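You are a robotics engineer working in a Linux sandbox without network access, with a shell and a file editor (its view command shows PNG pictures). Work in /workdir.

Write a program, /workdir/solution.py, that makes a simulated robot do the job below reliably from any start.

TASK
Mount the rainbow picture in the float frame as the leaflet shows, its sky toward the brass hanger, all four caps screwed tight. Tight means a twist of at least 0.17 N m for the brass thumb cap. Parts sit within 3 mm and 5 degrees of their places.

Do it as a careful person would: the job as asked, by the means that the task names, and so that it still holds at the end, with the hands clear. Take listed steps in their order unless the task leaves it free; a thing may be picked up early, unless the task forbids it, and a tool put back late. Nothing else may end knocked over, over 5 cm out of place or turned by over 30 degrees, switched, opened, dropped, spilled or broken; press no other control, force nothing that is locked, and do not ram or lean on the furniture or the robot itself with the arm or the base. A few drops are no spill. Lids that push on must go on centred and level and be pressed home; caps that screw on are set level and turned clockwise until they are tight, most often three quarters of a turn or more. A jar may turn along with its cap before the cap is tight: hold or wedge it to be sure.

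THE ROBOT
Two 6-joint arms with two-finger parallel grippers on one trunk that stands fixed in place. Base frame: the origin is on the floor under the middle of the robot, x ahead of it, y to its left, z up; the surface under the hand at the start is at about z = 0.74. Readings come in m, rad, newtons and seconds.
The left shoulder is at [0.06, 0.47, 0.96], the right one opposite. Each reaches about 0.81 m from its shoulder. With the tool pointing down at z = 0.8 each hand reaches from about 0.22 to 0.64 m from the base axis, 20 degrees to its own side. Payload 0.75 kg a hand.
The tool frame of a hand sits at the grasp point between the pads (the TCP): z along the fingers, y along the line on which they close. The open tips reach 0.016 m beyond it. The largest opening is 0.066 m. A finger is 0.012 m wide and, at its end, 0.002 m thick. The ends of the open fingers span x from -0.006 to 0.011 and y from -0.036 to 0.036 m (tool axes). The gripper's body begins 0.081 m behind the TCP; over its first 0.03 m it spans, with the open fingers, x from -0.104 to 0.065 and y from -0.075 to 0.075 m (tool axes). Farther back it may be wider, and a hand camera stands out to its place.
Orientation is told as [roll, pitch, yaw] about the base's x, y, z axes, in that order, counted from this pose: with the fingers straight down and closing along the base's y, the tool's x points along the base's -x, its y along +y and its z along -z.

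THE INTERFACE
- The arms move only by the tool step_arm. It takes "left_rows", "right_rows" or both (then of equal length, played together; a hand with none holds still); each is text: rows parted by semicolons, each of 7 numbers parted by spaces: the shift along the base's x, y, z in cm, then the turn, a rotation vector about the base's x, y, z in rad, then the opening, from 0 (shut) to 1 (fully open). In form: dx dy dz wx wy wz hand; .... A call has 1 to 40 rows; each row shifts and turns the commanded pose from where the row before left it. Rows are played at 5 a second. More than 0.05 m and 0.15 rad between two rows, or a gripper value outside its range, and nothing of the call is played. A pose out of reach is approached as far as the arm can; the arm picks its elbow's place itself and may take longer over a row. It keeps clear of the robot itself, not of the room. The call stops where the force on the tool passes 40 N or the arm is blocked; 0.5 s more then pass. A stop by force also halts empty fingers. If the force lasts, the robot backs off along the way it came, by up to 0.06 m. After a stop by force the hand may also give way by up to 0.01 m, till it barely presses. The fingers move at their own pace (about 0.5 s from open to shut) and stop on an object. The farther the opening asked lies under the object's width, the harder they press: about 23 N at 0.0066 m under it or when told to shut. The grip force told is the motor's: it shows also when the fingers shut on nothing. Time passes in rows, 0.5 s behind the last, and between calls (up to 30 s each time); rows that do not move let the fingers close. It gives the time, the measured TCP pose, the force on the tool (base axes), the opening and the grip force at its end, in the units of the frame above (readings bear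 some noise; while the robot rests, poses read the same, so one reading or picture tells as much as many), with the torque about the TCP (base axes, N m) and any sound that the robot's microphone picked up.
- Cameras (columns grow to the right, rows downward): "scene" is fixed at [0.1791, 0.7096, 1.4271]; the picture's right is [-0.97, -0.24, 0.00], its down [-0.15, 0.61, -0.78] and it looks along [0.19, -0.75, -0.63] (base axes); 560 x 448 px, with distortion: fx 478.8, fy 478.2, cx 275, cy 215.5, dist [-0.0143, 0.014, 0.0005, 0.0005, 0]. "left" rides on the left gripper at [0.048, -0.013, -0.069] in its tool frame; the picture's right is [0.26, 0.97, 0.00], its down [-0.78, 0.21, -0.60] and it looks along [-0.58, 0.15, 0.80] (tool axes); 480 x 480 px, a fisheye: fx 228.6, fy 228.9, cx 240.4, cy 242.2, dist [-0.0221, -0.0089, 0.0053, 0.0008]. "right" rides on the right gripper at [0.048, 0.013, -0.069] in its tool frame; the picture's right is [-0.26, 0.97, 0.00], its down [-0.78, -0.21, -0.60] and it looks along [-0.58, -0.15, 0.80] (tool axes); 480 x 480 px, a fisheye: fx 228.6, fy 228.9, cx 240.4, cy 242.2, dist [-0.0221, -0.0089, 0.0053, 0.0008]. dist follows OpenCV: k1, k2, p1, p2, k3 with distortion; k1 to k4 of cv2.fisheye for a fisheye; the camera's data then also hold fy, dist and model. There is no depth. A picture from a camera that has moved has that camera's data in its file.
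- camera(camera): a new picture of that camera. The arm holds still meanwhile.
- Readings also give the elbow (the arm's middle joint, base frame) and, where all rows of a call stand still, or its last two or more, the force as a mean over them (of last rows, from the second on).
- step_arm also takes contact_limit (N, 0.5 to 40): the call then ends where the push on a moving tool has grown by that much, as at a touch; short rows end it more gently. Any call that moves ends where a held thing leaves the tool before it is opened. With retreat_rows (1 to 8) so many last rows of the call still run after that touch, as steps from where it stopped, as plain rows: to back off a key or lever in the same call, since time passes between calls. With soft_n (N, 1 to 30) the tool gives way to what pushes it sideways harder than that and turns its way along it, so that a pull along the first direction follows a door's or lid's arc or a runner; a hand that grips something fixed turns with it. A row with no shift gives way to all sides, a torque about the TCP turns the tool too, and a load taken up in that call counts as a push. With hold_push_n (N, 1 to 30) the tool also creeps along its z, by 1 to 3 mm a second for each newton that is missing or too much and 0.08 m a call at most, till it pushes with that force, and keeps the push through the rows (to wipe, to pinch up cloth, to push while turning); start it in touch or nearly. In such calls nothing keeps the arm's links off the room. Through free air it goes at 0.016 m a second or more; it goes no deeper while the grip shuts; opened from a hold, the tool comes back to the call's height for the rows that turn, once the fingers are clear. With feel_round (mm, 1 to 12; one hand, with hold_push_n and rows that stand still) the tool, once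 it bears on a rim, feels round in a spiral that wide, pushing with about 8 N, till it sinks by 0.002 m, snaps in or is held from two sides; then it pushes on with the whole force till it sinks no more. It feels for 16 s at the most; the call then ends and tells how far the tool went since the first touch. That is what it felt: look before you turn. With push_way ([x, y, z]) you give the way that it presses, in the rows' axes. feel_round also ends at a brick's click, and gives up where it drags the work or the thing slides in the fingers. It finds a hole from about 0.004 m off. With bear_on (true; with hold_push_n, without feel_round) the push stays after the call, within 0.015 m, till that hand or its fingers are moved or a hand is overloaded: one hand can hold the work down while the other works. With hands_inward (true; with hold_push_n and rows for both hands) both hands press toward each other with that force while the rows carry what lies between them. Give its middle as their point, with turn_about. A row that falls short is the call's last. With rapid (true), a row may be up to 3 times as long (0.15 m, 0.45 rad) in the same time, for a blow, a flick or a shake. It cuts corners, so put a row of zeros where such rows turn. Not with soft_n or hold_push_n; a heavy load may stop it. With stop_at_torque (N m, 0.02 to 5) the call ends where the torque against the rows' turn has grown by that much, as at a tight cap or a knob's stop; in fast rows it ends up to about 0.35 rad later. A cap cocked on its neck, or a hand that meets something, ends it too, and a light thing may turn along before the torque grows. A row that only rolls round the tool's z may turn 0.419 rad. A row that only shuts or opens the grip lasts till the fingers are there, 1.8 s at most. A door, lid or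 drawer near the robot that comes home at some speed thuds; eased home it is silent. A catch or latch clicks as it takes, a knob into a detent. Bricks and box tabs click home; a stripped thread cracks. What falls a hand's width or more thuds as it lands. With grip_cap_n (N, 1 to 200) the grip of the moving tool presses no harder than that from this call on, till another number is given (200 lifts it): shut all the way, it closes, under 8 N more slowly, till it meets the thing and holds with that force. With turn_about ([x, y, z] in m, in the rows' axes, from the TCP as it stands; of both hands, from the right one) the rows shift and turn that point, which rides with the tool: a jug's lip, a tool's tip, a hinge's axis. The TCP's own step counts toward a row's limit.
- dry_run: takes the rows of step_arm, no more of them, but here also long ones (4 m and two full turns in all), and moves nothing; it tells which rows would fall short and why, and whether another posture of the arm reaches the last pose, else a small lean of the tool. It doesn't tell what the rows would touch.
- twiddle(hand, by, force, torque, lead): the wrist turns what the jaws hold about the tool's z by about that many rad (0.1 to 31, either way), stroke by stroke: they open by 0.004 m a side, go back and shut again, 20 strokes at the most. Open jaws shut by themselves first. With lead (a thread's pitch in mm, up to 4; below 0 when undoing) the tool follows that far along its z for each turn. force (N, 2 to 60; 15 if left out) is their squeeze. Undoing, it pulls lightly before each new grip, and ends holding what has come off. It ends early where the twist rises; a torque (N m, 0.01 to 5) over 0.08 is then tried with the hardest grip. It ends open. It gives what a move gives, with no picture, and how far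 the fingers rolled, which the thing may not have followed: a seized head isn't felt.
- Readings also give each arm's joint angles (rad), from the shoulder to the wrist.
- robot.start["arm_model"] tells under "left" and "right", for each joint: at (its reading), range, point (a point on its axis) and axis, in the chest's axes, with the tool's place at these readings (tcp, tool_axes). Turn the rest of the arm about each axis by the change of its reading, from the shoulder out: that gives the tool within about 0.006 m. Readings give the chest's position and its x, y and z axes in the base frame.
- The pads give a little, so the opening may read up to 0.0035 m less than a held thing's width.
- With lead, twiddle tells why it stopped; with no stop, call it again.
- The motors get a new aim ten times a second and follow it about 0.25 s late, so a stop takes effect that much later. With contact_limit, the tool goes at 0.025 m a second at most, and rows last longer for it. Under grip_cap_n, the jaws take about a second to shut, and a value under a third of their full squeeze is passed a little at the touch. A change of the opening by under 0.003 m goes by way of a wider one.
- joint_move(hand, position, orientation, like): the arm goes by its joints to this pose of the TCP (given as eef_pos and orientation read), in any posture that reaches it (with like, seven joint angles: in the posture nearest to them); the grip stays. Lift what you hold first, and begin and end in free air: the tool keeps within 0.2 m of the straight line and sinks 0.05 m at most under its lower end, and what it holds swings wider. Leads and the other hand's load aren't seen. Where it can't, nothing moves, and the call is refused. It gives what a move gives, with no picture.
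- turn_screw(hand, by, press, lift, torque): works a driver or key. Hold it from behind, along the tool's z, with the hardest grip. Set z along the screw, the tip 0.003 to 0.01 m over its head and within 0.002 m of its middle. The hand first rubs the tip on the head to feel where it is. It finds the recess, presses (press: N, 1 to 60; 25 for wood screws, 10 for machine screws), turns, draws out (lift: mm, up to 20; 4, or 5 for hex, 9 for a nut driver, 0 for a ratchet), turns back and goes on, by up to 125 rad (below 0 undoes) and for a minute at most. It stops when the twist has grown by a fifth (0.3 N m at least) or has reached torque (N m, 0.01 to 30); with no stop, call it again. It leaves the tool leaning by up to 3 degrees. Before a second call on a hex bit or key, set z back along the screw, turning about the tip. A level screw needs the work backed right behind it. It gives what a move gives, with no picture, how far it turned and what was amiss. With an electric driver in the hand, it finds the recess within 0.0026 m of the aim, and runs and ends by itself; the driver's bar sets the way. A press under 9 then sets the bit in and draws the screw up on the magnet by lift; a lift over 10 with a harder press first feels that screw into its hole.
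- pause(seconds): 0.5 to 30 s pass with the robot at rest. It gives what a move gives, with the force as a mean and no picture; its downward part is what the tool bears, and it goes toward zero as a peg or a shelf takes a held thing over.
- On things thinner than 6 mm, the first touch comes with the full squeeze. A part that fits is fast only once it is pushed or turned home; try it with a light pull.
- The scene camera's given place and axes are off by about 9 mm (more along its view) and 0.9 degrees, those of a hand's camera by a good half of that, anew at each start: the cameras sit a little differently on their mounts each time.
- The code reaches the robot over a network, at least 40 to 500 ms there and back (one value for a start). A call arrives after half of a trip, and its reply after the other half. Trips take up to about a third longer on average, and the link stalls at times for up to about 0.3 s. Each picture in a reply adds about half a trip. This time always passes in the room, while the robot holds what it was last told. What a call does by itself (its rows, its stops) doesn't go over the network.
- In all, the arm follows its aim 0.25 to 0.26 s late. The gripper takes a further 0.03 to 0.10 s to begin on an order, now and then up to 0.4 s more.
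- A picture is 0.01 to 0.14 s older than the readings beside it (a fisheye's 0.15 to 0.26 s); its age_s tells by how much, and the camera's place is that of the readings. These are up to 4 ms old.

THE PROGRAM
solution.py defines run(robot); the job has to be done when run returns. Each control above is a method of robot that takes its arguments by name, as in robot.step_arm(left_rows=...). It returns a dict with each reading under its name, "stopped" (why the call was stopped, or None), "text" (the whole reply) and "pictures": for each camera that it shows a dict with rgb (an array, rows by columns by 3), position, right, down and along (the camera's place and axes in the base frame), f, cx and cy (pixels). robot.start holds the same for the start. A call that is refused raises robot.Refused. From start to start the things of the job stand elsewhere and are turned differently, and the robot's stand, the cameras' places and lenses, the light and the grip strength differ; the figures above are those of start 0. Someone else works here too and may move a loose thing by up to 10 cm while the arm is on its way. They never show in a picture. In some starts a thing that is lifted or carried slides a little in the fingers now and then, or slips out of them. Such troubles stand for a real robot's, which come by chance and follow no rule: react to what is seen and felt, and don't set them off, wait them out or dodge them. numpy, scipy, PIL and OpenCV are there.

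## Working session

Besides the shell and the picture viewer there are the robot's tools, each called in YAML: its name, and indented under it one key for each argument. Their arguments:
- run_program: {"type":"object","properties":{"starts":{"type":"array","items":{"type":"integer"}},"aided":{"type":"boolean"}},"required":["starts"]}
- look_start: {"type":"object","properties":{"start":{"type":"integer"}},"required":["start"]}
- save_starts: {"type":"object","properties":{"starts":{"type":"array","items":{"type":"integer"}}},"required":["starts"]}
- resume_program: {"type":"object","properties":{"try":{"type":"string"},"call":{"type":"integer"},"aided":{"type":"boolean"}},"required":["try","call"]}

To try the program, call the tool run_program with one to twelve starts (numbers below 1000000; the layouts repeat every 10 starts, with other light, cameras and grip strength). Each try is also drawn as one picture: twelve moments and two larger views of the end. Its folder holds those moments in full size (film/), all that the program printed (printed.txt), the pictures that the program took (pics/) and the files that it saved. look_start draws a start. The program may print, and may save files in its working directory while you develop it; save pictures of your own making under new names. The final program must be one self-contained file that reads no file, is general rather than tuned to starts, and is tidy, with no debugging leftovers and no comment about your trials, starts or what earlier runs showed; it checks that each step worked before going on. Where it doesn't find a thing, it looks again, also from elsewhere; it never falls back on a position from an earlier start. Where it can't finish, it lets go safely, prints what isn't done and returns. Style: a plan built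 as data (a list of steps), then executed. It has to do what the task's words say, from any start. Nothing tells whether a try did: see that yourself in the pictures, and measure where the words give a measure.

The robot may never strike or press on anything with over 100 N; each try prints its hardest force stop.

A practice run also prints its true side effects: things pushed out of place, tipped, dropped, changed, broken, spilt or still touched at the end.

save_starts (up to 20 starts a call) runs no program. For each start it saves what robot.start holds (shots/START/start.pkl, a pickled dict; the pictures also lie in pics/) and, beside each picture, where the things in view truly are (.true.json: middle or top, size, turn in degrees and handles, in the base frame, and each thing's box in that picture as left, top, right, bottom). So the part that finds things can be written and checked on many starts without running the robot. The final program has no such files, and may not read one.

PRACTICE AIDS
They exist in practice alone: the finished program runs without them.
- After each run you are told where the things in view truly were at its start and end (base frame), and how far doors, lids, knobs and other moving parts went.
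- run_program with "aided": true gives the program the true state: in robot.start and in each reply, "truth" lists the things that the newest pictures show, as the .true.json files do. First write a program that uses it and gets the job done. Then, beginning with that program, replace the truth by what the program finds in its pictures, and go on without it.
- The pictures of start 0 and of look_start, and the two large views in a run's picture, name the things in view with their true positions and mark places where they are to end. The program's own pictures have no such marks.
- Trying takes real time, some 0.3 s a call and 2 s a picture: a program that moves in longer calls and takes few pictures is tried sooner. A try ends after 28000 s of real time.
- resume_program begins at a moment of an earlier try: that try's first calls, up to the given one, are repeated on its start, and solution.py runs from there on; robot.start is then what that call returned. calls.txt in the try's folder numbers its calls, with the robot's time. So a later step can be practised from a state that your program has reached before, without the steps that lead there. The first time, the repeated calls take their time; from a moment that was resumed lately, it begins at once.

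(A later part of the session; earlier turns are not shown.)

```bash
cd /workdir && wc -l src/* && cat build.sh
```

```text
   15 src/00_head.py
  115 src/10_geom.py
  230 src/20_fit.py
  240 src/30_things.py
  184 src/40_arm.py
  184 src/50_rig.py
  104 src/60_find.py
  157 src/62_parts.py
  257 src/70_small.py
  200 src/75_plates.py
   32 src/80_screw.py
   48 src/90_plan.py
 1766 total
#!/bin/sh
cd /workdir; cat src/[0-9]*.py "$@" > solution.py
```

```bash
cd /workdir && cat src/00_head.py src/10_geom.py src/20_fit.py
```

```text
"""Mounts the rainbow picture in the float frame: picture, four spacers, pane, four caps.

The arms' readings are too rough for 1 mm fits, so every hand picture is placed by the edges of
the board and the frame, and every part is steered by what the pictures show.
"""
import collections
import contextlib
import functools
import itertools

import cv2
import numpy as np
from scipy import ndimage
from scipy.spatial.transform import Rotation


# ---------------------------------------------------------------- poses and kinematics

X, Y, Z = np.eye(3)
HANDS = ("left", "right")
SIDE = {"left": -1.0, "right": 1.0}
DOWN, UPEND = np.diag([-1.0, 1.0, -1.0]), np.diag([-1.0, 1.0, -1.0, 1.0])
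UPPER_ARM, ARM_BEND, FOREARM, HAND_LENGTH = 0.30585, 0.19595, 0.3, 0.1998


def turn(vector):
    """The rotation matrix of a rotation vector."""
    return cv2.Rodrigues(np.asarray(vector, float))[0]


def turn_vector(matrix):
    return Rotation.from_matrix(matrix).as_rotvec()


def unit(v):
    return v / (np.linalg.norm(v, axis=-1, keepdims=True) + 1e-12)


def wrap(angle):
    return (angle + np.pi) % (2 * np.pi) - np.pi


def heading(angle):
    return np.array([np.cos(angle), np.sin(angle), 0.0])


def bearing(v):
    return np.arctan2(v[1], v[0])


def pose(place=(0, 0, 0), axes=None):
    T = np.eye(4)
    T[:3, 3] = place
    if axes is not None:
        T[:3, :3] = axes
    return T


def inverse(T):
    return pose(-T[:3, :3].T @ T[:3, 3], T[:3, :3].T)


def carry(T, points):
    return np.asarray(points, float) @ T[:3, :3].T + T[:3, 3]


def shifted(T, shift):
    return pose(T[:3, 3] + shift, T[:3, :3])


def nudged(T, step):
    """T shifted by step[:3] and turned about its own origin by step[3:]."""
    return pose(T[:3, 3] + step[:3], turn(step[3:]) @ T[:3, :3])


def turned_about(T, point, vector):
    return pose(point, turn(vector)) @ shifted(T, -point)


def gap(A, B):
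    """The step that nudges A into B."""
    return np.r_[B[:3, 3] - A[:3, 3], turn_vector(B[:3, :3] @ A[:3, :3].T)]


def shoulder(hand):
    return np.array([0.06, -0.47 * SIDE[hand], 0.96])


def chain(hand, q):
    """The tool's pose, and each joint's axis and a point on it."""
    s, root = SIDE[hand], shoulder(hand)
    waist = turn(Z * s * q[0])
    elbow = root + waist @ turn(Y * (q[1] + ARM_BEND))[:, 2] * UPPER_ARM
    fore = waist @ turn(Y * (q[1] + q[2]))
    wrist = elbow + fore[:, 2] * FOREARM
    rolled = fore @ turn(Z * s * q[3])
    tool = rolled @ turn(Y * q[4]) @ turn(Z * s * q[5])
    axes = np.array([s * Z, waist[:, 1], waist[:, 1], s * fore[:, 2], rolled[:, 1], s * tool[:, 2]])
    points = np.array([root, root, elbow, wrist, wrist, wrist])
    return pose(wrist + tool[:, 2] * HAND_LENGTH, tool), axes, points


def forward(hand, q):
    return chain(hand, q)[0]


def jacobian(hand, q):
    T, axes, points = chain(hand, q)
    return np.vstack([np.cross(axes, T[:3, 3] - points).T, axes.T])


def backward(hand, T, near=None):
    """The joint angles for a tool pose (of the two wrist postures the one next to near), or None."""
    s = SIDE[hand]
    w = T[:3, 3] - T[:3, 2] * HAND_LENGTH - shoulder(hand)
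    cosine = (w @ w - UPPER_ARM ** 2 - FOREARM ** 2) / (2 * UPPER_ARM * FOREARM)
    if cosine > 1.01:
        return None
    bend, swing = np.arccos(np.clip(cosine, -1, 1)), bearing(w)
    lean = np.arctan2(np.hypot(w[0], w[1]), w[2])
    lean -= np.arctan2(FOREARM * np.sin(bend), UPPER_ARM + FOREARM * np.cos(bend))
    M = (turn(Z * swing) @ turn(Y * (lean + bend))).T @ T[:3, :3]
    q = np.array([s * swing, lean - ARM_BEND, bend + ARM_BEND, s * np.arctan2(M[1, 2], M[0, 2]),
                  np.arccos(np.clip(M[2, 2], -1, 1)), s * np.arctan2(M[2, 1], -M[2, 0])])
    if near is not None:
        flipped = np.r_[q[:3], wrap(q[3] + np.pi), -q[4], wrap(q[5] + np.pi)]
        if np.abs(flipped - near).sum() < np.abs(q - near).sum():
            return flipped
    return q


# ---------------------------------------------------------------- pictures and edge fitting

STEP, RIDGE, ANY = range(3)
WARM, LIGHT, DARK = (1.0, 0.0, -1.0), (0.3, 0.5, 0.2), (-0.3, -0.5, -0.2)
WHITE, NO_BLUE, GEMS, GREEN = (0.0, 0.0, 1.0), (0.0, 0.0, -1.0), (-0.8, -0.2, 0.0), (-2.5, 2.0, 0.3)
IMAGE_RADIUS = 236


class Rigid:
    """Something with a pose T. The columns of slack are the ways it may be off, one sigma each."""

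    def __init__(self, T):
        self.T = T
        self.slack = np.zeros((6, 0))

    @property
    def place(self):
        return self.T[:3, 3]

    def local(self, points):
        return carry(inverse(self.T), points)


def slack(shift=(0, 0, 0), spin=(0, 0, 0)):
    sigmas = np.r_[np.broadcast_to(shift, 3), np.broadcast_to(spin, 3)].astype(float)
    return np.diag(sigmas)[:, sigmas > 0]


def grain(rgb, floor):
    """The way that the colour changes at each pixel: twice its angle, as a complex number of size 0 to 1."""
    down, right = np.gradient(cv2.GaussianBlur(np.log(rgb + 12), (0, 0), 0.7), axis=(0, 1))
    squares = ((right + 1j * down) ** 2).sum(2)
    return squares / (np.abs(squares) + floor ** 2)


class View(Rigid):
    """One fisheye picture and the pose of the camera that took it."""

    def __init__(self, picture):
        u, _, vt = np.linalg.svd(np.column_stack([picture[k] for k in ("right", "down", "along")]))
        super().__init__(pose(picture["position"], u @ vt))
        self.rgb = np.asarray(picture["rgb"], np.float32)
        self.focal = np.array([picture["f"], picture["fy"]])
        self.centre = np.array([picture["cx"], picture["cy"]])
        self.lens = np.r_[np.array(picture["dist"])[3::-1], 1.0]
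        rows, columns = np.indices(self.rgb.shape[:2])
        height, width = rows.shape
        inside = np.hypot(columns - width / 2, rows - height / 2) < IMAGE_RADIUS
        self.free = inside & (np.minimum(rows, columns) > 3) & (rows < height - 4) & (columns < width - 4)

    def project(self, points):
        c = self.local(points)
        r = np.hypot(c[..., 0], c[..., 1]) + 1e-12
        angle = np.minimum(np.arctan2(r, c[..., 2]), 1.9)
        return c[..., :2] * (angle * np.polyval(self.lens, angle ** 2) / r)[..., None] * self.focal + self.centre

    def rays(self, pixels):
        x = (np.asarray(pixels, float) - self.centre) / self.focal
        angle = radius = np.linalg.norm(x, axis=-1, keepdims=True) + 1e-12
        for _ in range(5):
            angle = radius / np.polyval(self.lens, angle ** 2)
        return np.concatenate([x * np.sin(angle) / radius, np.cos(angle)], -1) @ self.T[:3, :3].T

    def colours(self, pixels):
        """The colours at an array of pixels (rows by columns by 2)."""
        return cv2.remap(self.rgb, pixels.astype(np.float32), None, cv2.INTER_LINEAR)

    def grain(self):
        return grain(self.rgb, 0.03)

    def shows(self, pixels):
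        at = np.clip(np.rint(pixels), 0, np.array(self.free.shape[::-1]) - 1).astype(int)
        return self.free[at[..., 1], at[..., 0]]

    def cover(self, corners, margin):
        """Marks what the convex solid with these corners hides."""
        share = np.linspace(0, 1, 5)[:, None, None, None]
        points = (corners[:, None] * share + corners[None] * (1 - share)).reshape(-1, 3)
        points = points[unit(points - self.place) @ self.T[:3, 2] > 0]
        if len(points) < 3:
            return
        outline = cv2.convexHull(np.rint(self.project(points)).astype(np.int32))
        mask = np.zeros(self.free.shape, np.uint8)
        cv2.fillConvexPoly(mask, outline, 1)
        cv2.polylines(mask, [outline], True, 1, 2 * margin)
        self.free = self.free & (mask == 0)


def marks(points, along, outward, tint=LIGHT, kind=STEP, weight=1.0):
    """Edge samples, one a row. Inside a STEP edge, or on a RIDGE, the colour has more of the tint."""
    count = len(points)
    columns = [np.broadcast_to(c, (count, 3)) for c in (points, along, outward, tint)]
    return np.hstack(columns + [np.full((count, 1), kind), np.full((count, 1), weight)])


def line_marks(a, b, outward, spacing, **style):
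    a, b = np.asarray(a, float), np.asarray(b, float)
    count = max(2, int(np.linalg.norm(b - a) / spacing))
    return marks(a + (b - a) * ((np.arange(count) + 0.5) / count)[:, None], unit(b - a), outward, **style)


def ring_marks(centre, radius, count, **style):
    angles = np.arange(count) * 2 * np.pi / count
    outward = np.column_stack([np.cos(angles), np.sin(angles), np.zeros(count)])
    return marks(np.asarray(centre) + radius * outward, np.cross(Z, outward), outward, **style)


def carry_marks(T, rows):
    return np.hstack([carry(T, rows[:, :3]), rows[:, 3:6] @ T[:3, :3].T, rows[:, 6:9] @ T[:3, :3].T, rows[:, 9:]])


def find_edges(view, pixels, normals, tints, kinds, reach):
    """For each sample, the offsets (pixels) and strengths (0 to 1) of the three best edges across it."""
    steps = np.arange(-reach - 4, reach + 4.01, 0.5)
    raw = view.colours(pixels[:, None] + normals[:, None] * steps[:, None])
    answers = []
    for colours in (np.log(raw + 12.0), raw):
        slope = ndimage.gaussian_filter1d(colours, 1.7, axis=1, order=1)
        crest = ndimage.gaussian_filter1d(colours, 3.2, axis=1, order=2)
        answers.append(np.choose(kinds[:, None], [-6.0 * np.einsum("nsc,nc->ns", slope, tints),
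                                                  -24.0 * np.einsum("nsc,nc->ns", crest, tints),
                                                  3.0 * np.linalg.norm(slope, axis=2)]))
    contrast, answer = answers
    before, here, after = answer[:, :-2], answer[:, 1:-1], answer[:, 2:]
    peaks = (here > before) & (here >= after) & (here > 0) & (np.abs(steps[1:-1]) <= reach)
    strength = np.where(peaks, np.maximum(contrast[:, 1:-1], 0), 0)
    offsets = steps[1:-1] + 0.25 * (before - after) / np.minimum(before - 2 * here + after, -1e-6)
    best = np.argsort(-strength, axis=1)[:, :3]
    strength, offsets = np.take_along_axis(strength, best, 1), np.take_along_axis(offsets, best, 1)
    strength = strength ** 2 / (strength ** 2 + 0.12 ** 2) * np.sqrt(strength / (strength[:, :1] + 1e-9))
    return np.where(strength > 0, offsets, 0), strength


def visible_marks(view, body, solids):
    """The body's edge samples that this view can show, with their places, pixels and pixel normals."""
    rows = body.marks(carry(inverse(body.T), view.place))
    points = carry(body.T, rows[:, :3])
    pixels = view.project(points)
    keep = view.shows(pixels)
    for solid in solids:
        if solid is not body:
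            keep &= ~solid.hides(view.place, points)
    rows, points, pixels = rows[keep], points[keep], pixels[keep]
    along, outward = (view.project(points + 1e-4 * rows[:, k:k + 3] @ body.T[:3, :3].T) - pixels for k in (3, 6))
    normals = unit(along[:, ::-1] * (1, -1))
    normals *= np.where((normals * outward).sum(1) < 0, -1, 1)[:, None]
    return rows, points, pixels, normals


class Fit:
    """Moves views and bodies, each within its slack, till the bodies' edges lie on those in the pictures."""

    def __init__(self, views, bodies, solids=(), reaches=(10, 5, 3), guesses=0):
        self.views, self.bodies, self.solids = views, bodies, solids
        movers = [m for m in (*views, *bodies) if m.slack.shape[1]]
        ends = np.cumsum([0] + [m.slack.shape[1] for m in movers])
        self.span = {m: slice(a, b) for m, a, b in zip(movers, ends, ends[1:])}
        self.state = np.zeros(ends[-1])
        self.information = np.eye(ends[-1])
        self.counts = {}
        origins = [m.T for m in movers]
        for reach in reaches:
            if not self.measure(reach):
                break
            self.solve(reach, guesses if reach == reaches[0] else 0)
            for mover, origin in zip(movers, origins):
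                mover.T = nudged(origin, mover.slack @ self.state[self.span[mover]])

    def measure(self, reach):
        blocks, self.owners = [], []
        for view, body in itertools.product(self.views, self.bodies):
            rows, points, pixels, normals = visible_marks(view, body, self.solids)
            if not len(rows):
                continue
            pull = np.stack([((view.project(points + 1e-5 * e) - pixels) * normals).sum(1) for e in (X, Y, Z)], 1) * 1e5
            slopes = np.zeros((len(rows), len(self.state)))
            for mover, sign in ((body, 1), (view, -1)):
                if mover in self.span:
                    slopes[:, self.span[mover]] = sign * np.hstack([pull, np.cross(points - mover.place, pull)]) @ mover.slack
            found = find_edges(view, pixels, normals, rows[:, 9:12], rows[:, 12].astype(int), reach)
            blocks.append((slopes, *found, rows[:, 13]))
            self.owners.append((view, body, len(rows)))
        if blocks:
            self.slopes, self.offsets, self.strengths, self.weights = map(np.concatenate, zip(*blocks))
        return bool(blocks)

    def match(self, step, blur):
        misses = self.offsets - (self.slopes @ step)[:, None]
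        return self.strengths * np.exp(-0.5 * (misses / blur) ** 2)

    def merit(self, step, blur):
        agreement = np.log1p(self.match(step, blur).sum(1) / 0.15)
        return 0.25 * self.weights @ agreement - 0.5 * np.sum((self.state + step) ** 2)

    def settle(self, step, blurs):
        for blur in blurs:
            match = self.match(step, blur)
            shares = match / (match.sum(1, keepdims=True) + 0.15) * (0.25 * self.weights / blur ** 2)[:, None]
            information = self.slopes.T @ (self.slopes * shares.sum(1)[:, None]) + np.eye(len(step))
            step = np.linalg.solve(information, self.slopes.T @ (shares * self.offsets).sum(1) - self.state)
        return self.merit(step, blurs[-1]), step, information

    def solve(self, reach, guesses):
        blurs = np.geomspace(reach / 2.5, max(0.6, reach / 9), 9)
        tries = [self.settle(np.zeros(len(self.state)), blurs)]
        if guesses:
            steps = np.random.default_rng(0).normal(size=(guesses, len(self.state)))
            steps = sorted(steps, key=lambda step: -self.merit(step, blurs[4]))[:max(3, guesses // 25)]
            tries += [self.settle(step, blurs[3:]) for step in steps]
        self.score, step, self.information = max(tries, key=lambda t: t[0])
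        agreement = self.match(step, 1.0).max(1)
        self.state = self.state + step
        pieces = np.split(agreement, np.cumsum([count for *_, count in self.owners])[:-1])
        self.counts = {(view, body): (piece.sum(), count) for (view, body, count), piece in zip(self.owners, pieces)}

    def tally(self, thing):
        """How many edge samples of this body or view were found, and how many were looked for."""
        return np.sum([(0, 0)] + [count for pair, count in self.counts.items() if thing in pair], axis=0)

    def support(self, thing):
        found, sought = self.tally(thing)
        return found / (sought + 3)

    def spread(self, mover):
        """The covariance of the mover's pose after the fit."""
        span = self.span[mover]
        return mover.slack @ np.linalg.inv(self.information)[span, span] @ mover.slack.T
```

```bash
cd /workdir && cat src/30_things.py src/40_arm.py
```

```text
# ---------------------------------------------------------------- the kit
# Kit axes: the origin lies on the table under the frame's place on the board, x toward the hanger, z up.

TABLE_HEIGHT = 0.74
BOARD_HALF, BOARD_TOP, BOARD_PLACE = np.array([0.1593, 0.3994, 0.0]), 0.009, np.array([-0.01, 0.0, 0.0])
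BACK_HALF, BACK_TOP = np.array([0.0898, 0.1145, 0.0]), 0.0222
HANGER = np.array([[0.075, -0.016, BOARD_TOP], [0.115, 0.016, 0.026]])
PLATE_HALF, PLATE_THICK = np.array([0.075, 0.1, 0.0]), 0.004
PICTURE_HALF = np.array([0.0557, 0.0697, 0.0])
REST_PLACES = np.array([[-0.07, 0.27, 0.033], [-0.07, -0.27, 0.033]])
STUD_TOP, STUD_RADIUS, HOLE_RADIUS = 0.0587, 0.0028, 0.0039
STUDS = np.array([[x, y, 0.0] for x in (0.06, -0.06) for y in (0.085, -0.085)])


def outline_marks(half, low, high, eye, spacing, **style):
    """The outline of a slab: a side's lower edge where the side faces the eye, else its upper one."""
    rows = []
    for normal, along in ((X, Y), (-X, Y), (Y, X), (-Y, X)):
        middle, run = normal * half, along * half * 0.97
        middle = middle + Z * (low if (eye - middle) @ normal > 0 else high)
        rows.append(line_marks(middle - run, middle + run, normal, spacing, **style))
    return np.vstack(rows)


def flank_marks(foot, radius, low, high, eye, spacing, **style):
    """The two straight sides of an upright cylinder's outline."""
    toward = (eye - foot) * (1, 1, 0)
    share = min(radius / (np.linalg.norm(toward) + 1e-9), 0.99)
    rows = []
    for sign in (1, -1):
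        normal = unit(toward) * share + sign * np.cross(Z, unit(toward)) * np.sqrt(1 - share ** 2)
        side = foot + normal * radius
        rows.append(line_marks(side + Z * low, side + Z * high, normal, spacing, **style))
    return np.vstack(rows)


def box_distance(points, low, high):
    """Signed distances from the box between these two corners."""
    beyond = np.maximum(low - points, points - high)
    return np.linalg.norm(np.maximum(beyond, 0), axis=-1) + np.minimum(beyond.max(-1), 0)


def post_distance(points, radius, low, high):
    """Signed distances from a cylinder round the z axis."""
    flat = np.stack([np.hypot(points[..., 0], points[..., 1]), points[..., 2]], -1)
    return box_distance(flat, np.array([-radius, low]), np.array([radius, high]))


def sliding(shift, spin=0.0):
    """The slack of something that lies on a level surface."""
    return slack((shift, shift, 0), (0, 0, spin))


class Slab(Rigid):
    """Something flat. play is how far it may have slid since it was last seen."""
    half, low, high, play = None, 0.0, 0.0, 0.0006

    def bounds(self):
        return Z * self.low - self.half, Z * self.high + self.half

    def distance(self, points):
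        return box_distance(self.local(points), *self.bounds())

    def hides(self, eye, points):
        eye, points = self.local(eye), self.local(points)
        low, high = self.bounds()
        rim = np.array([0.0015, 0.0015, 0.0])
        a, b = ((corner - eye) / (points - eye + 1e-12) for corner in (low - rim, high + rim))
        enters, leaves = np.minimum(a, b).max(-1), np.maximum(a, b).min(-1)
        return (enters < leaves) & (enters < 0.98) & (leaves > 0)

    def spans(self, points, margin=0.0):
        return (np.abs(self.local(points)[..., :2]) < self.half[:2] + margin).all(-1)


class Board(Slab):
    half, high = BOARD_HALF, BOARD_TOP

    def marks(self, eye):
        return outline_marks(self.half, self.low, self.high, eye, 0.01, tint=WARM)


class Rests(Slab):
    """The pair of bars that a plate is laid out on."""
    half, low = np.array([0.042, 0.057, 0.0]), -0.024


class Back(Slab):
    """The frame's back with its studs, and what has been mounted on it."""
    half, low, high = BACK_HALF, BOARD_TOP, BACK_TOP

    def __init__(self, T):
        super().__init__(T)
        self.mounted = {}

    def mount(self, thing):
        self.mounted[thing] = inverse(self.T) @ thing.T

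    def marks(self, eye):
        panels = [carry_marks(T, thing.marks(carry(inverse(T), eye), holes=False))
                  for thing, T in self.mounted.items() if isinstance(thing, Panel)]
        return np.vstack([outline_marks(self.half, self.low, self.high, eye, 0.005, tint=DARK), *panels])

    def stud(self, index, height=STUD_TOP):
        return carry(self.T, STUDS[index] + Z * height)

    def distance(self, points):
        local = self.local(points)
        studs = post_distance(np.abs(local) - STUDS[0], STUD_RADIUS, 0, STUD_TOP)
        return np.min([super().distance(points), studs, box_distance(local, *HANGER)], axis=0)


class Plate(Slab):
    """A plate with four holes and its origin in the middle of its underside.

    That ends at the height seat; the hands then have to stay over the height stack.
    """
    half, high = PLATE_HALF, PLATE_THICK


class Panel(Plate):
    name, seat, stack = "picture", BACK_TOP, 0.026

    def marks(self, eye, holes=True):
        rings = [ring_marks(hole + Z * PLATE_THICK, HOLE_RADIUS, 8, tint=NO_BLUE)
                 for hole in STUDS if holes and np.linalg.norm(hole - eye) < 0.2]
        return np.vstack([outline_marks(self.half, 0.0038, 0.0038, eye, 0.006, tint=WHITE),
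                          outline_marks(PICTURE_HALF, 0.0044, 0.0044, eye, 0.006, tint=GEMS, weight=0.6), *rings])


class Pane(Plate):
    name, seat, stack = "pane", 0.0442, 0.068

    def marks(self, eye):
        return outline_marks(self.half - (0.0005, 0.0004, 0), 0.0022, 0.0022, eye, 0.005, tint=GREEN, kind=RIDGE)

    def hides(self, eye, points):
        return np.zeros(points.shape[:-1], bool)


class Part(Rigid):
    """A small round part with its origin in its middle and z along its axis.

    It is lowered by entry over a stud's top, and comes to the height rest when it is let go.
    """
    radius = height = chamfer = None

    @property
    def axis(self):
        return self.T[:3, 2]

    @property
    def lying(self):
        return abs(self.axis[2]) < 0.7

    def distance(self, points):
        return post_distance(self.local(points), self.radius, -self.height / 2, self.height / 2)

    def skin(self):
        rings = [ring_marks(Z * self.height * level, self.radius, 12) for level in (-0.4, 0.0, 0.4)]
        return carry(self.T, np.vstack([np.zeros(3), *np.vstack(rings)[:, :3]]))

    def marks(self, eye):
        face = Z * np.copysign(self.height / 2, eye[2])
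        inset, sight = face - unit(face) * self.chamfer, unit(eye - face)
        rim = ring_marks(face, self.radius - self.chamfer, 20, kind=ANY)
        near, far = (ring_marks(end, self.radius, 20, kind=ANY) for end in (inset, -inset))
        facing, endwise = rim[:, 6:9] @ sight, sight @ unit(face)
        if endwise < 0.45:
            rows = [rim[facing < -0.2], ring_marks(-face, self.radius - self.chamfer, 20, kind=ANY)[facing > 0.2]]
        else:
            rows = [rim, near[(facing < 0) & (self.chamfer > 0.001)], far[facing > (self.chamfer < 0.001) * 0.2]]
        if facing.max() > 0.25:
            ends = 0.9 * abs(inset[2])
            rows.append(flank_marks(np.zeros(3), self.radius, -ends, ends, eye, 0.0025 / facing.max(), kind=ANY))
        if endwise > 0.3 and self.bore(face[2]):
            rows.append(ring_marks(face, self.bore(face[2]), 10, tint=DARK))
        return np.vstack(rows)


class Spacer(Part):
    name, radius, height, chamfer = "spacer", 0.009, 0.018, 0.0004
    entry, rest = 0.01, 0.0352

    @staticmethod
    def bore(end):
        return 0.0039


class Cap(Part):
    name, radius, height, chamfer = "cap", 0.0119, 0.015, 0.0018
    entry, rest, seat, pitch = 0.007, 0.0604, 0.0557, 0.001

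    @staticmethod
    def bore(end):
        return 0.0035 * (end < 0)


class Kit:
    """Where everything is believed to be."""

    def __init__(self):
        self.board, self.back = Board(pose(BOARD_PLACE)), Back(pose())
        self.rests = [Rests(pose(place)) for place in REST_PLACES]
        self.known, self.plates, self.parts, self.reserved = {}, [], [], []

    def landmarks(self):
        return [self.board, self.back, *self.plates]

    def screens(self):
        """What may hide an edge."""
        return [self.back, *self.plates, *self.rests]

    def obstacles(self):
        for thing, T in self.back.mounted.items():
            thing.T = self.back.T @ T
        return [self.board, self.back, *self.rests, *self.plates, *self.parts, *self.back.mounted, *self.reserved]

    def clearance(self, points, but=()):
        """Each point's distance from the table and the things on it."""
        return np.min([points[..., 2], *(thing.distance(points) for thing in self.obstacles() if thing not in but)], axis=0)

    def missing(self):
        """The kinds of small part of which fewer than four are known."""
        things = [*self.parts, *self.back.mounted]
        return [kind for kind in (Spacer, Cap) if sum(isinstance(thing, kind) for thing in things) < len(STUDS)]

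    def floor(self, point):
        """The height of what a small part at this point stands on."""
        slabs = [thing for thing in self.obstacles() if isinstance(thing, (Board, Back, Plate)) and thing.spans(point)]
        return max([0.0] + [slab.place[2] + slab.high for slab in slabs])


def trespass(points):
    """How far points stray from the room over the board, outside which other things may stand."""
    x, y, z = np.moveaxis(points - BOARD_PLACE, -1, 0)
    beyond, beside = x - BOARD_HALF[0], np.abs(y) - BOARD_HALF[1]
    return np.maximum(0, np.max([beyond - 0.035 - 0.45 * z, np.minimum(beside - 0.025, 0.085 - z), beside - 0.17], axis=0))

# ---------------------------------------------------------------- the arms

FULL_WIDTH, TIP = 0.066, 0.016
MOUNTS = {"left": pose([0.0476, -0.0127, -0.069], turn([-0.544, -0.418, 1.2645])),
          "right": pose([0.0476, 0.0127, -0.069], turn([-0.449, -0.5825, 1.7593]))}
DEAD_BAND = np.array([5.0, 11.5, 7.0, 2.2, 2.0, 6.0]) * 1e-3
ROBOT_STAND = np.array([[-1.0, -1.0, 0.0], [0.17, 1.0, 0.84]])
JOINTS_LOW = np.array([-2.9, -0.7, 0.55, -2.9, 0.22, -2.95])
JOINTS_HIGH = np.array([2.9, 1.19, 2.75, 2.9, 2.15, 2.95])
FINGER_BLADE = np.array([[-2.4, 0, 16], [7.3, 0, 16], [-2.4, 2, 16], [7.3, 2, 16], [13.7, 16, -16], [-14, 16, -16],
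                         [-28, 7, -55], [20, 7, -55], [16, 30, -55], [-28, 30, -55]]) * 1e-3
FINGER_HEEL = np.array([[x, y, z] for x in (-22, 16)
                        for y, z in ((16, -17), (27, -22), (31, -30), (33, -62), (8, -62))]) * 1e-3

# A finger's cross-sections: z, least x, greatest x, thickness.
FINGER_SECTIONS = np.array([[-80, -28, 20, 33], [-55, -28, 20, 33], [-30, -20, 16, 31], [-22, -17, 15, 27],
                            [-16, -14, 13.7, 16], [16, -3, 8, 2.3]]) * 1e-3
# Opposite corners of the gripper's rail, side block, camera and wrist.
HAND_BOXES = np.array([[[-28, -75, -105], [24, 75, -81]], [[-104, -28, -135], [-28, 28, -92]],
                       [[24, -30, -100], [65, 30, -66]], [[-32, -32, -225], [32, 32, -105]]]) * 1e-3


def finger_solids(width):
    return [(solid + Y * width / 2) * (1, sign, 1) for sign in (1, -1) for solid in (FINGER_BLADE, FINGER_HEEL)]


def lattice(low, high, spacing):
    """Points on the faces of a box, no farther apart than spacing."""
    runs = [np.linspace(a, b, int(np.ceil((b - a) / spacing)) + 1) for a, b in zip(low, high)]
    points = np.array(list(itertools.product(*runs)))
    return points[((points == low) | (points == high)).any(1)]


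@functools.cache
def hand_points(width):
    """Points on the skin of a hand, in tool axes."""
    finger = []
    for z in TIP + 0.008 - np.geomspace(0.008, 0.1, 16):
        low, high, thick = (np.interp(z, FINGER_SECTIONS[:, 0], column) for column in FINGER_SECTIONS.T[1:])
        finger += [(x, y + width / 2, z) for x, y in lattice((low, 0), (high, thick), 0.01)]
    return np.vstack([finger, np.multiply(finger, (1, -1, 1)), *(lattice(*box, 0.02) for box in HAND_BOXES)])


def gravity_levers(hand, q):
    """The lever of the hand's weight about each joint, and that of the elbow's weight."""
    T, axes, points = chain(hand, q)
    return [(np.cross(weight - points, -Z) * axes).sum(1) for weight in (T[:3, 3] - 0.1 * T[:3, 2], points[2])]


class Fingers(Rigid):
    """The fingers' outline as their own camera sees it, in tool axes."""

    def __init__(self, width):
        super().__init__(np.eye(4))
        self.width = width

    def marks(self, eye):
        edges = (((5.2, 0, 16), (-0.3, 0, 16), (0, -1, 1), 0.001),
                 ((-3.2, 0.22, 13.8), (-18.9, 4.56, -30), (-1, -1, 0), 0.002),
                 ((7.65, 2.9, 14.1), (13.35, 15.0, -14.1), (1, 1, 0), 0.0015))
        return np.vstack([line_marks(*((np.array(end) * 1e-3 + Y * self.width / 2) * (1, sign, 1) for end in (a, b)),
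                                     np.multiply(outward, (1, sign, 1)), spacing, tint=DARK, weight=3.0)
                          for sign in (1, -1) for a, b, outward, spacing in edges])


class Arm:
    """One arm, with a Kalman filter for what parts its readings from its true pose in kit axes.

    The errors: the base's pose (6), joint offsets (6), sag of four joints, the camera's mount (6).
    """
    PRIOR = np.r_[0.02, 0.02, 0.006, 0.004, 0.004, 0.06,
                  0.01, 0.01, 0.012, 0.04, 0.04, 0.04, [0.006] * 4, [0.005] * 3, [0.005] * 3]
    UNMODELLED = np.r_[[0.0008] * 3, [0.004] * 3]

    def __init__(self, hand):
        self.hand = hand
        self.base = pose(-Z * TABLE_HEIGHT)
        self.errors = np.zeros(len(self.PRIOR))
        self.doubt = np.diag(self.PRIOR ** 2)
        self.reading = self.aim = self.width = self.force = self.torque = None
        self.drift = np.zeros(6)
        self.opening = FULL_WIDTH
        self.mount_known = False
        self.load = self.hold = None

    def read(self, reply):
        get = lambda name: np.array(reply[f"{self.hand}_{name}"], float)
        told = pose(get("eef_pos"), Rotation.from_euler("xyz", get("orientation")).as_matrix() @ DOWN)
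        angles = np.delete(get("joint angles"), 2)
        solved = backward(self.hand, told, angles)
        self.reading = angles if solved is None or np.abs(solved - angles).max() > 0.02 else solved
        self.width, self.force, self.torque = float(get("gripper_width")), get("wrist_force"), get("ft_torque")

    def offsets(self, q, errors):
        levers = gravity_levers(self.hand, q)[0][1:5] / (0.5, 0.3, 0.1, 0.1)
        return errors[6:12] + np.r_[0, errors[12:16] * levers, 0]

    def stand(self, errors):
        return pose(errors[:3], turn(errors[3:6])) @ self.base

    def tool(self, q, errors=None):
        errors = self.errors if errors is None else errors
        return self.stand(errors) @ forward(self.hand, q + self.offsets(q, errors))

    def mount(self, errors=None):
        return nudged(MOUNTS[self.hand], (self.errors if errors is None else errors)[16:])

    @property
    def T(self):
        """Where the tool is meant to be."""
        return self.tool(self.aim)

    @property
    def actual(self):
        return self.tool(self.reading)

    @property
    def root(self):
        return carry(self.stand(self.errors), shoulder(self.hand))

    def solids(self):
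        """The corners of convex solids round the hand and the forearm, in kit axes."""
        boxes = [np.array(list(itertools.product(*box.T))) for box in HAND_BOXES]
        cube = np.array(list(itertools.product((-0.03, 0.03), repeat=3)))
        elbow, wrist = carry(self.stand(self.errors), chain(self.hand, self.reading)[2][2:4])
        return [carry(self.actual, solid) for solid in finger_solids(self.width) + boxes] + [np.vstack([elbow + cube, wrist + cube])]

    def stand_clearance(self, points):
        return box_distance(carry(inverse(self.stand(self.errors)), points), *ROBOT_STAND)

    def joints(self, T, near=None):
        q = backward(self.hand, inverse(self.stand(self.errors)) @ T, near)
        return None if q is None else q - self.offsets(q - self.offsets(q, self.errors), self.errors)

    def room(self, T):
        """How far (rad) the joints stay from their limits at this pose; below 0 it is out of reach."""
        q = self.joints(T)
        return -1.0 if q is None else min((q - JOINTS_LOW).min(), (JOINTS_HIGH - q).min())

    def calibrate_mount(self, view):
        """Finds the camera's true place on the hand from the fingers in its picture."""
        fingers = Fingers(self.width)
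        view.T, view.slack = MOUNTS[self.hand], slack(0.005, 0.005)
        fit = Fit([view], [fingers], reaches=(30, 10, 4, 2), guesses=200)
        self.mount_known = fit.support(fingers) > 0.6
        if self.mount_known:
            self.errors[16:] = gap(MOUNTS[self.hand], view.T)
            self.doubt[16:, 16:] = fit.spread(view)

    def predict(self, q):
        """The camera's pose at these readings, its slopes by the errors, and its covariance."""
        camera = lambda errors: self.tool(q, errors) @ self.mount(errors)
        T = camera(self.errors)
        slopes = np.column_stack([gap(T, camera(self.errors + e * 1e-4)) * 1e4 for e in np.eye(len(self.errors))])
        return T, slopes, slopes @ self.doubt @ slopes.T + np.diag(self.UNMODELLED ** 2)

    def learn(self, slopes, before, step, after):
        gain = self.doubt @ slopes.T @ np.linalg.inv(before)
        self.errors = self.errors + gain @ step
        self.doubt = self.doubt - gain @ (before - after) @ gain.T
        self.doubt[:12, :12] += np.diag(np.r_[[1e-4] * 6, [3e-4] * 6] ** 2)

    def settle(self, q):
        """Takes in that the arm has come to rest at q in free air; half of a small miss is chance."""
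        miss = np.linalg.norm(forward(self.hand, q)[:3, 3] - forward(self.hand, self.aim)[:3, 3])
        self.aim = self.aim + (q - self.aim) * np.interp(miss, (0.002, 0.006), (0.55, 1.0))

    def command(self):
        """The pose to ask for, so that the soft joints stop at the aim despite weight and friction."""
        hand, elbow = gravity_levers(self.hand, self.aim)
        sag = hand * (0, 0.027, 0.035, 0.07, 0.07, 0) + elbow * (0, 0.038, 0, 0, 0, 0)
        return forward(self.hand, self.aim - sag + DEAD_BAND * self.drift)

    def rows(self, path, openings):
        """The rows that lead along a joint path."""
        rows, last = [], self.command()
        for q, opening in zip(path, openings):
            self.drift = np.clip(self.drift + (q - self.aim) / 0.0006, -1, 1)
            self.aim, self.opening = q, opening
            lead = self.command()
            step, last = gap(last, lead), lead
            rows.append(" ".join(f"{v:.5f}" for v in (*step[:3] * 100, *step[3:], opening / FULL_WIDTH)))
        return ";".join(rows)
```

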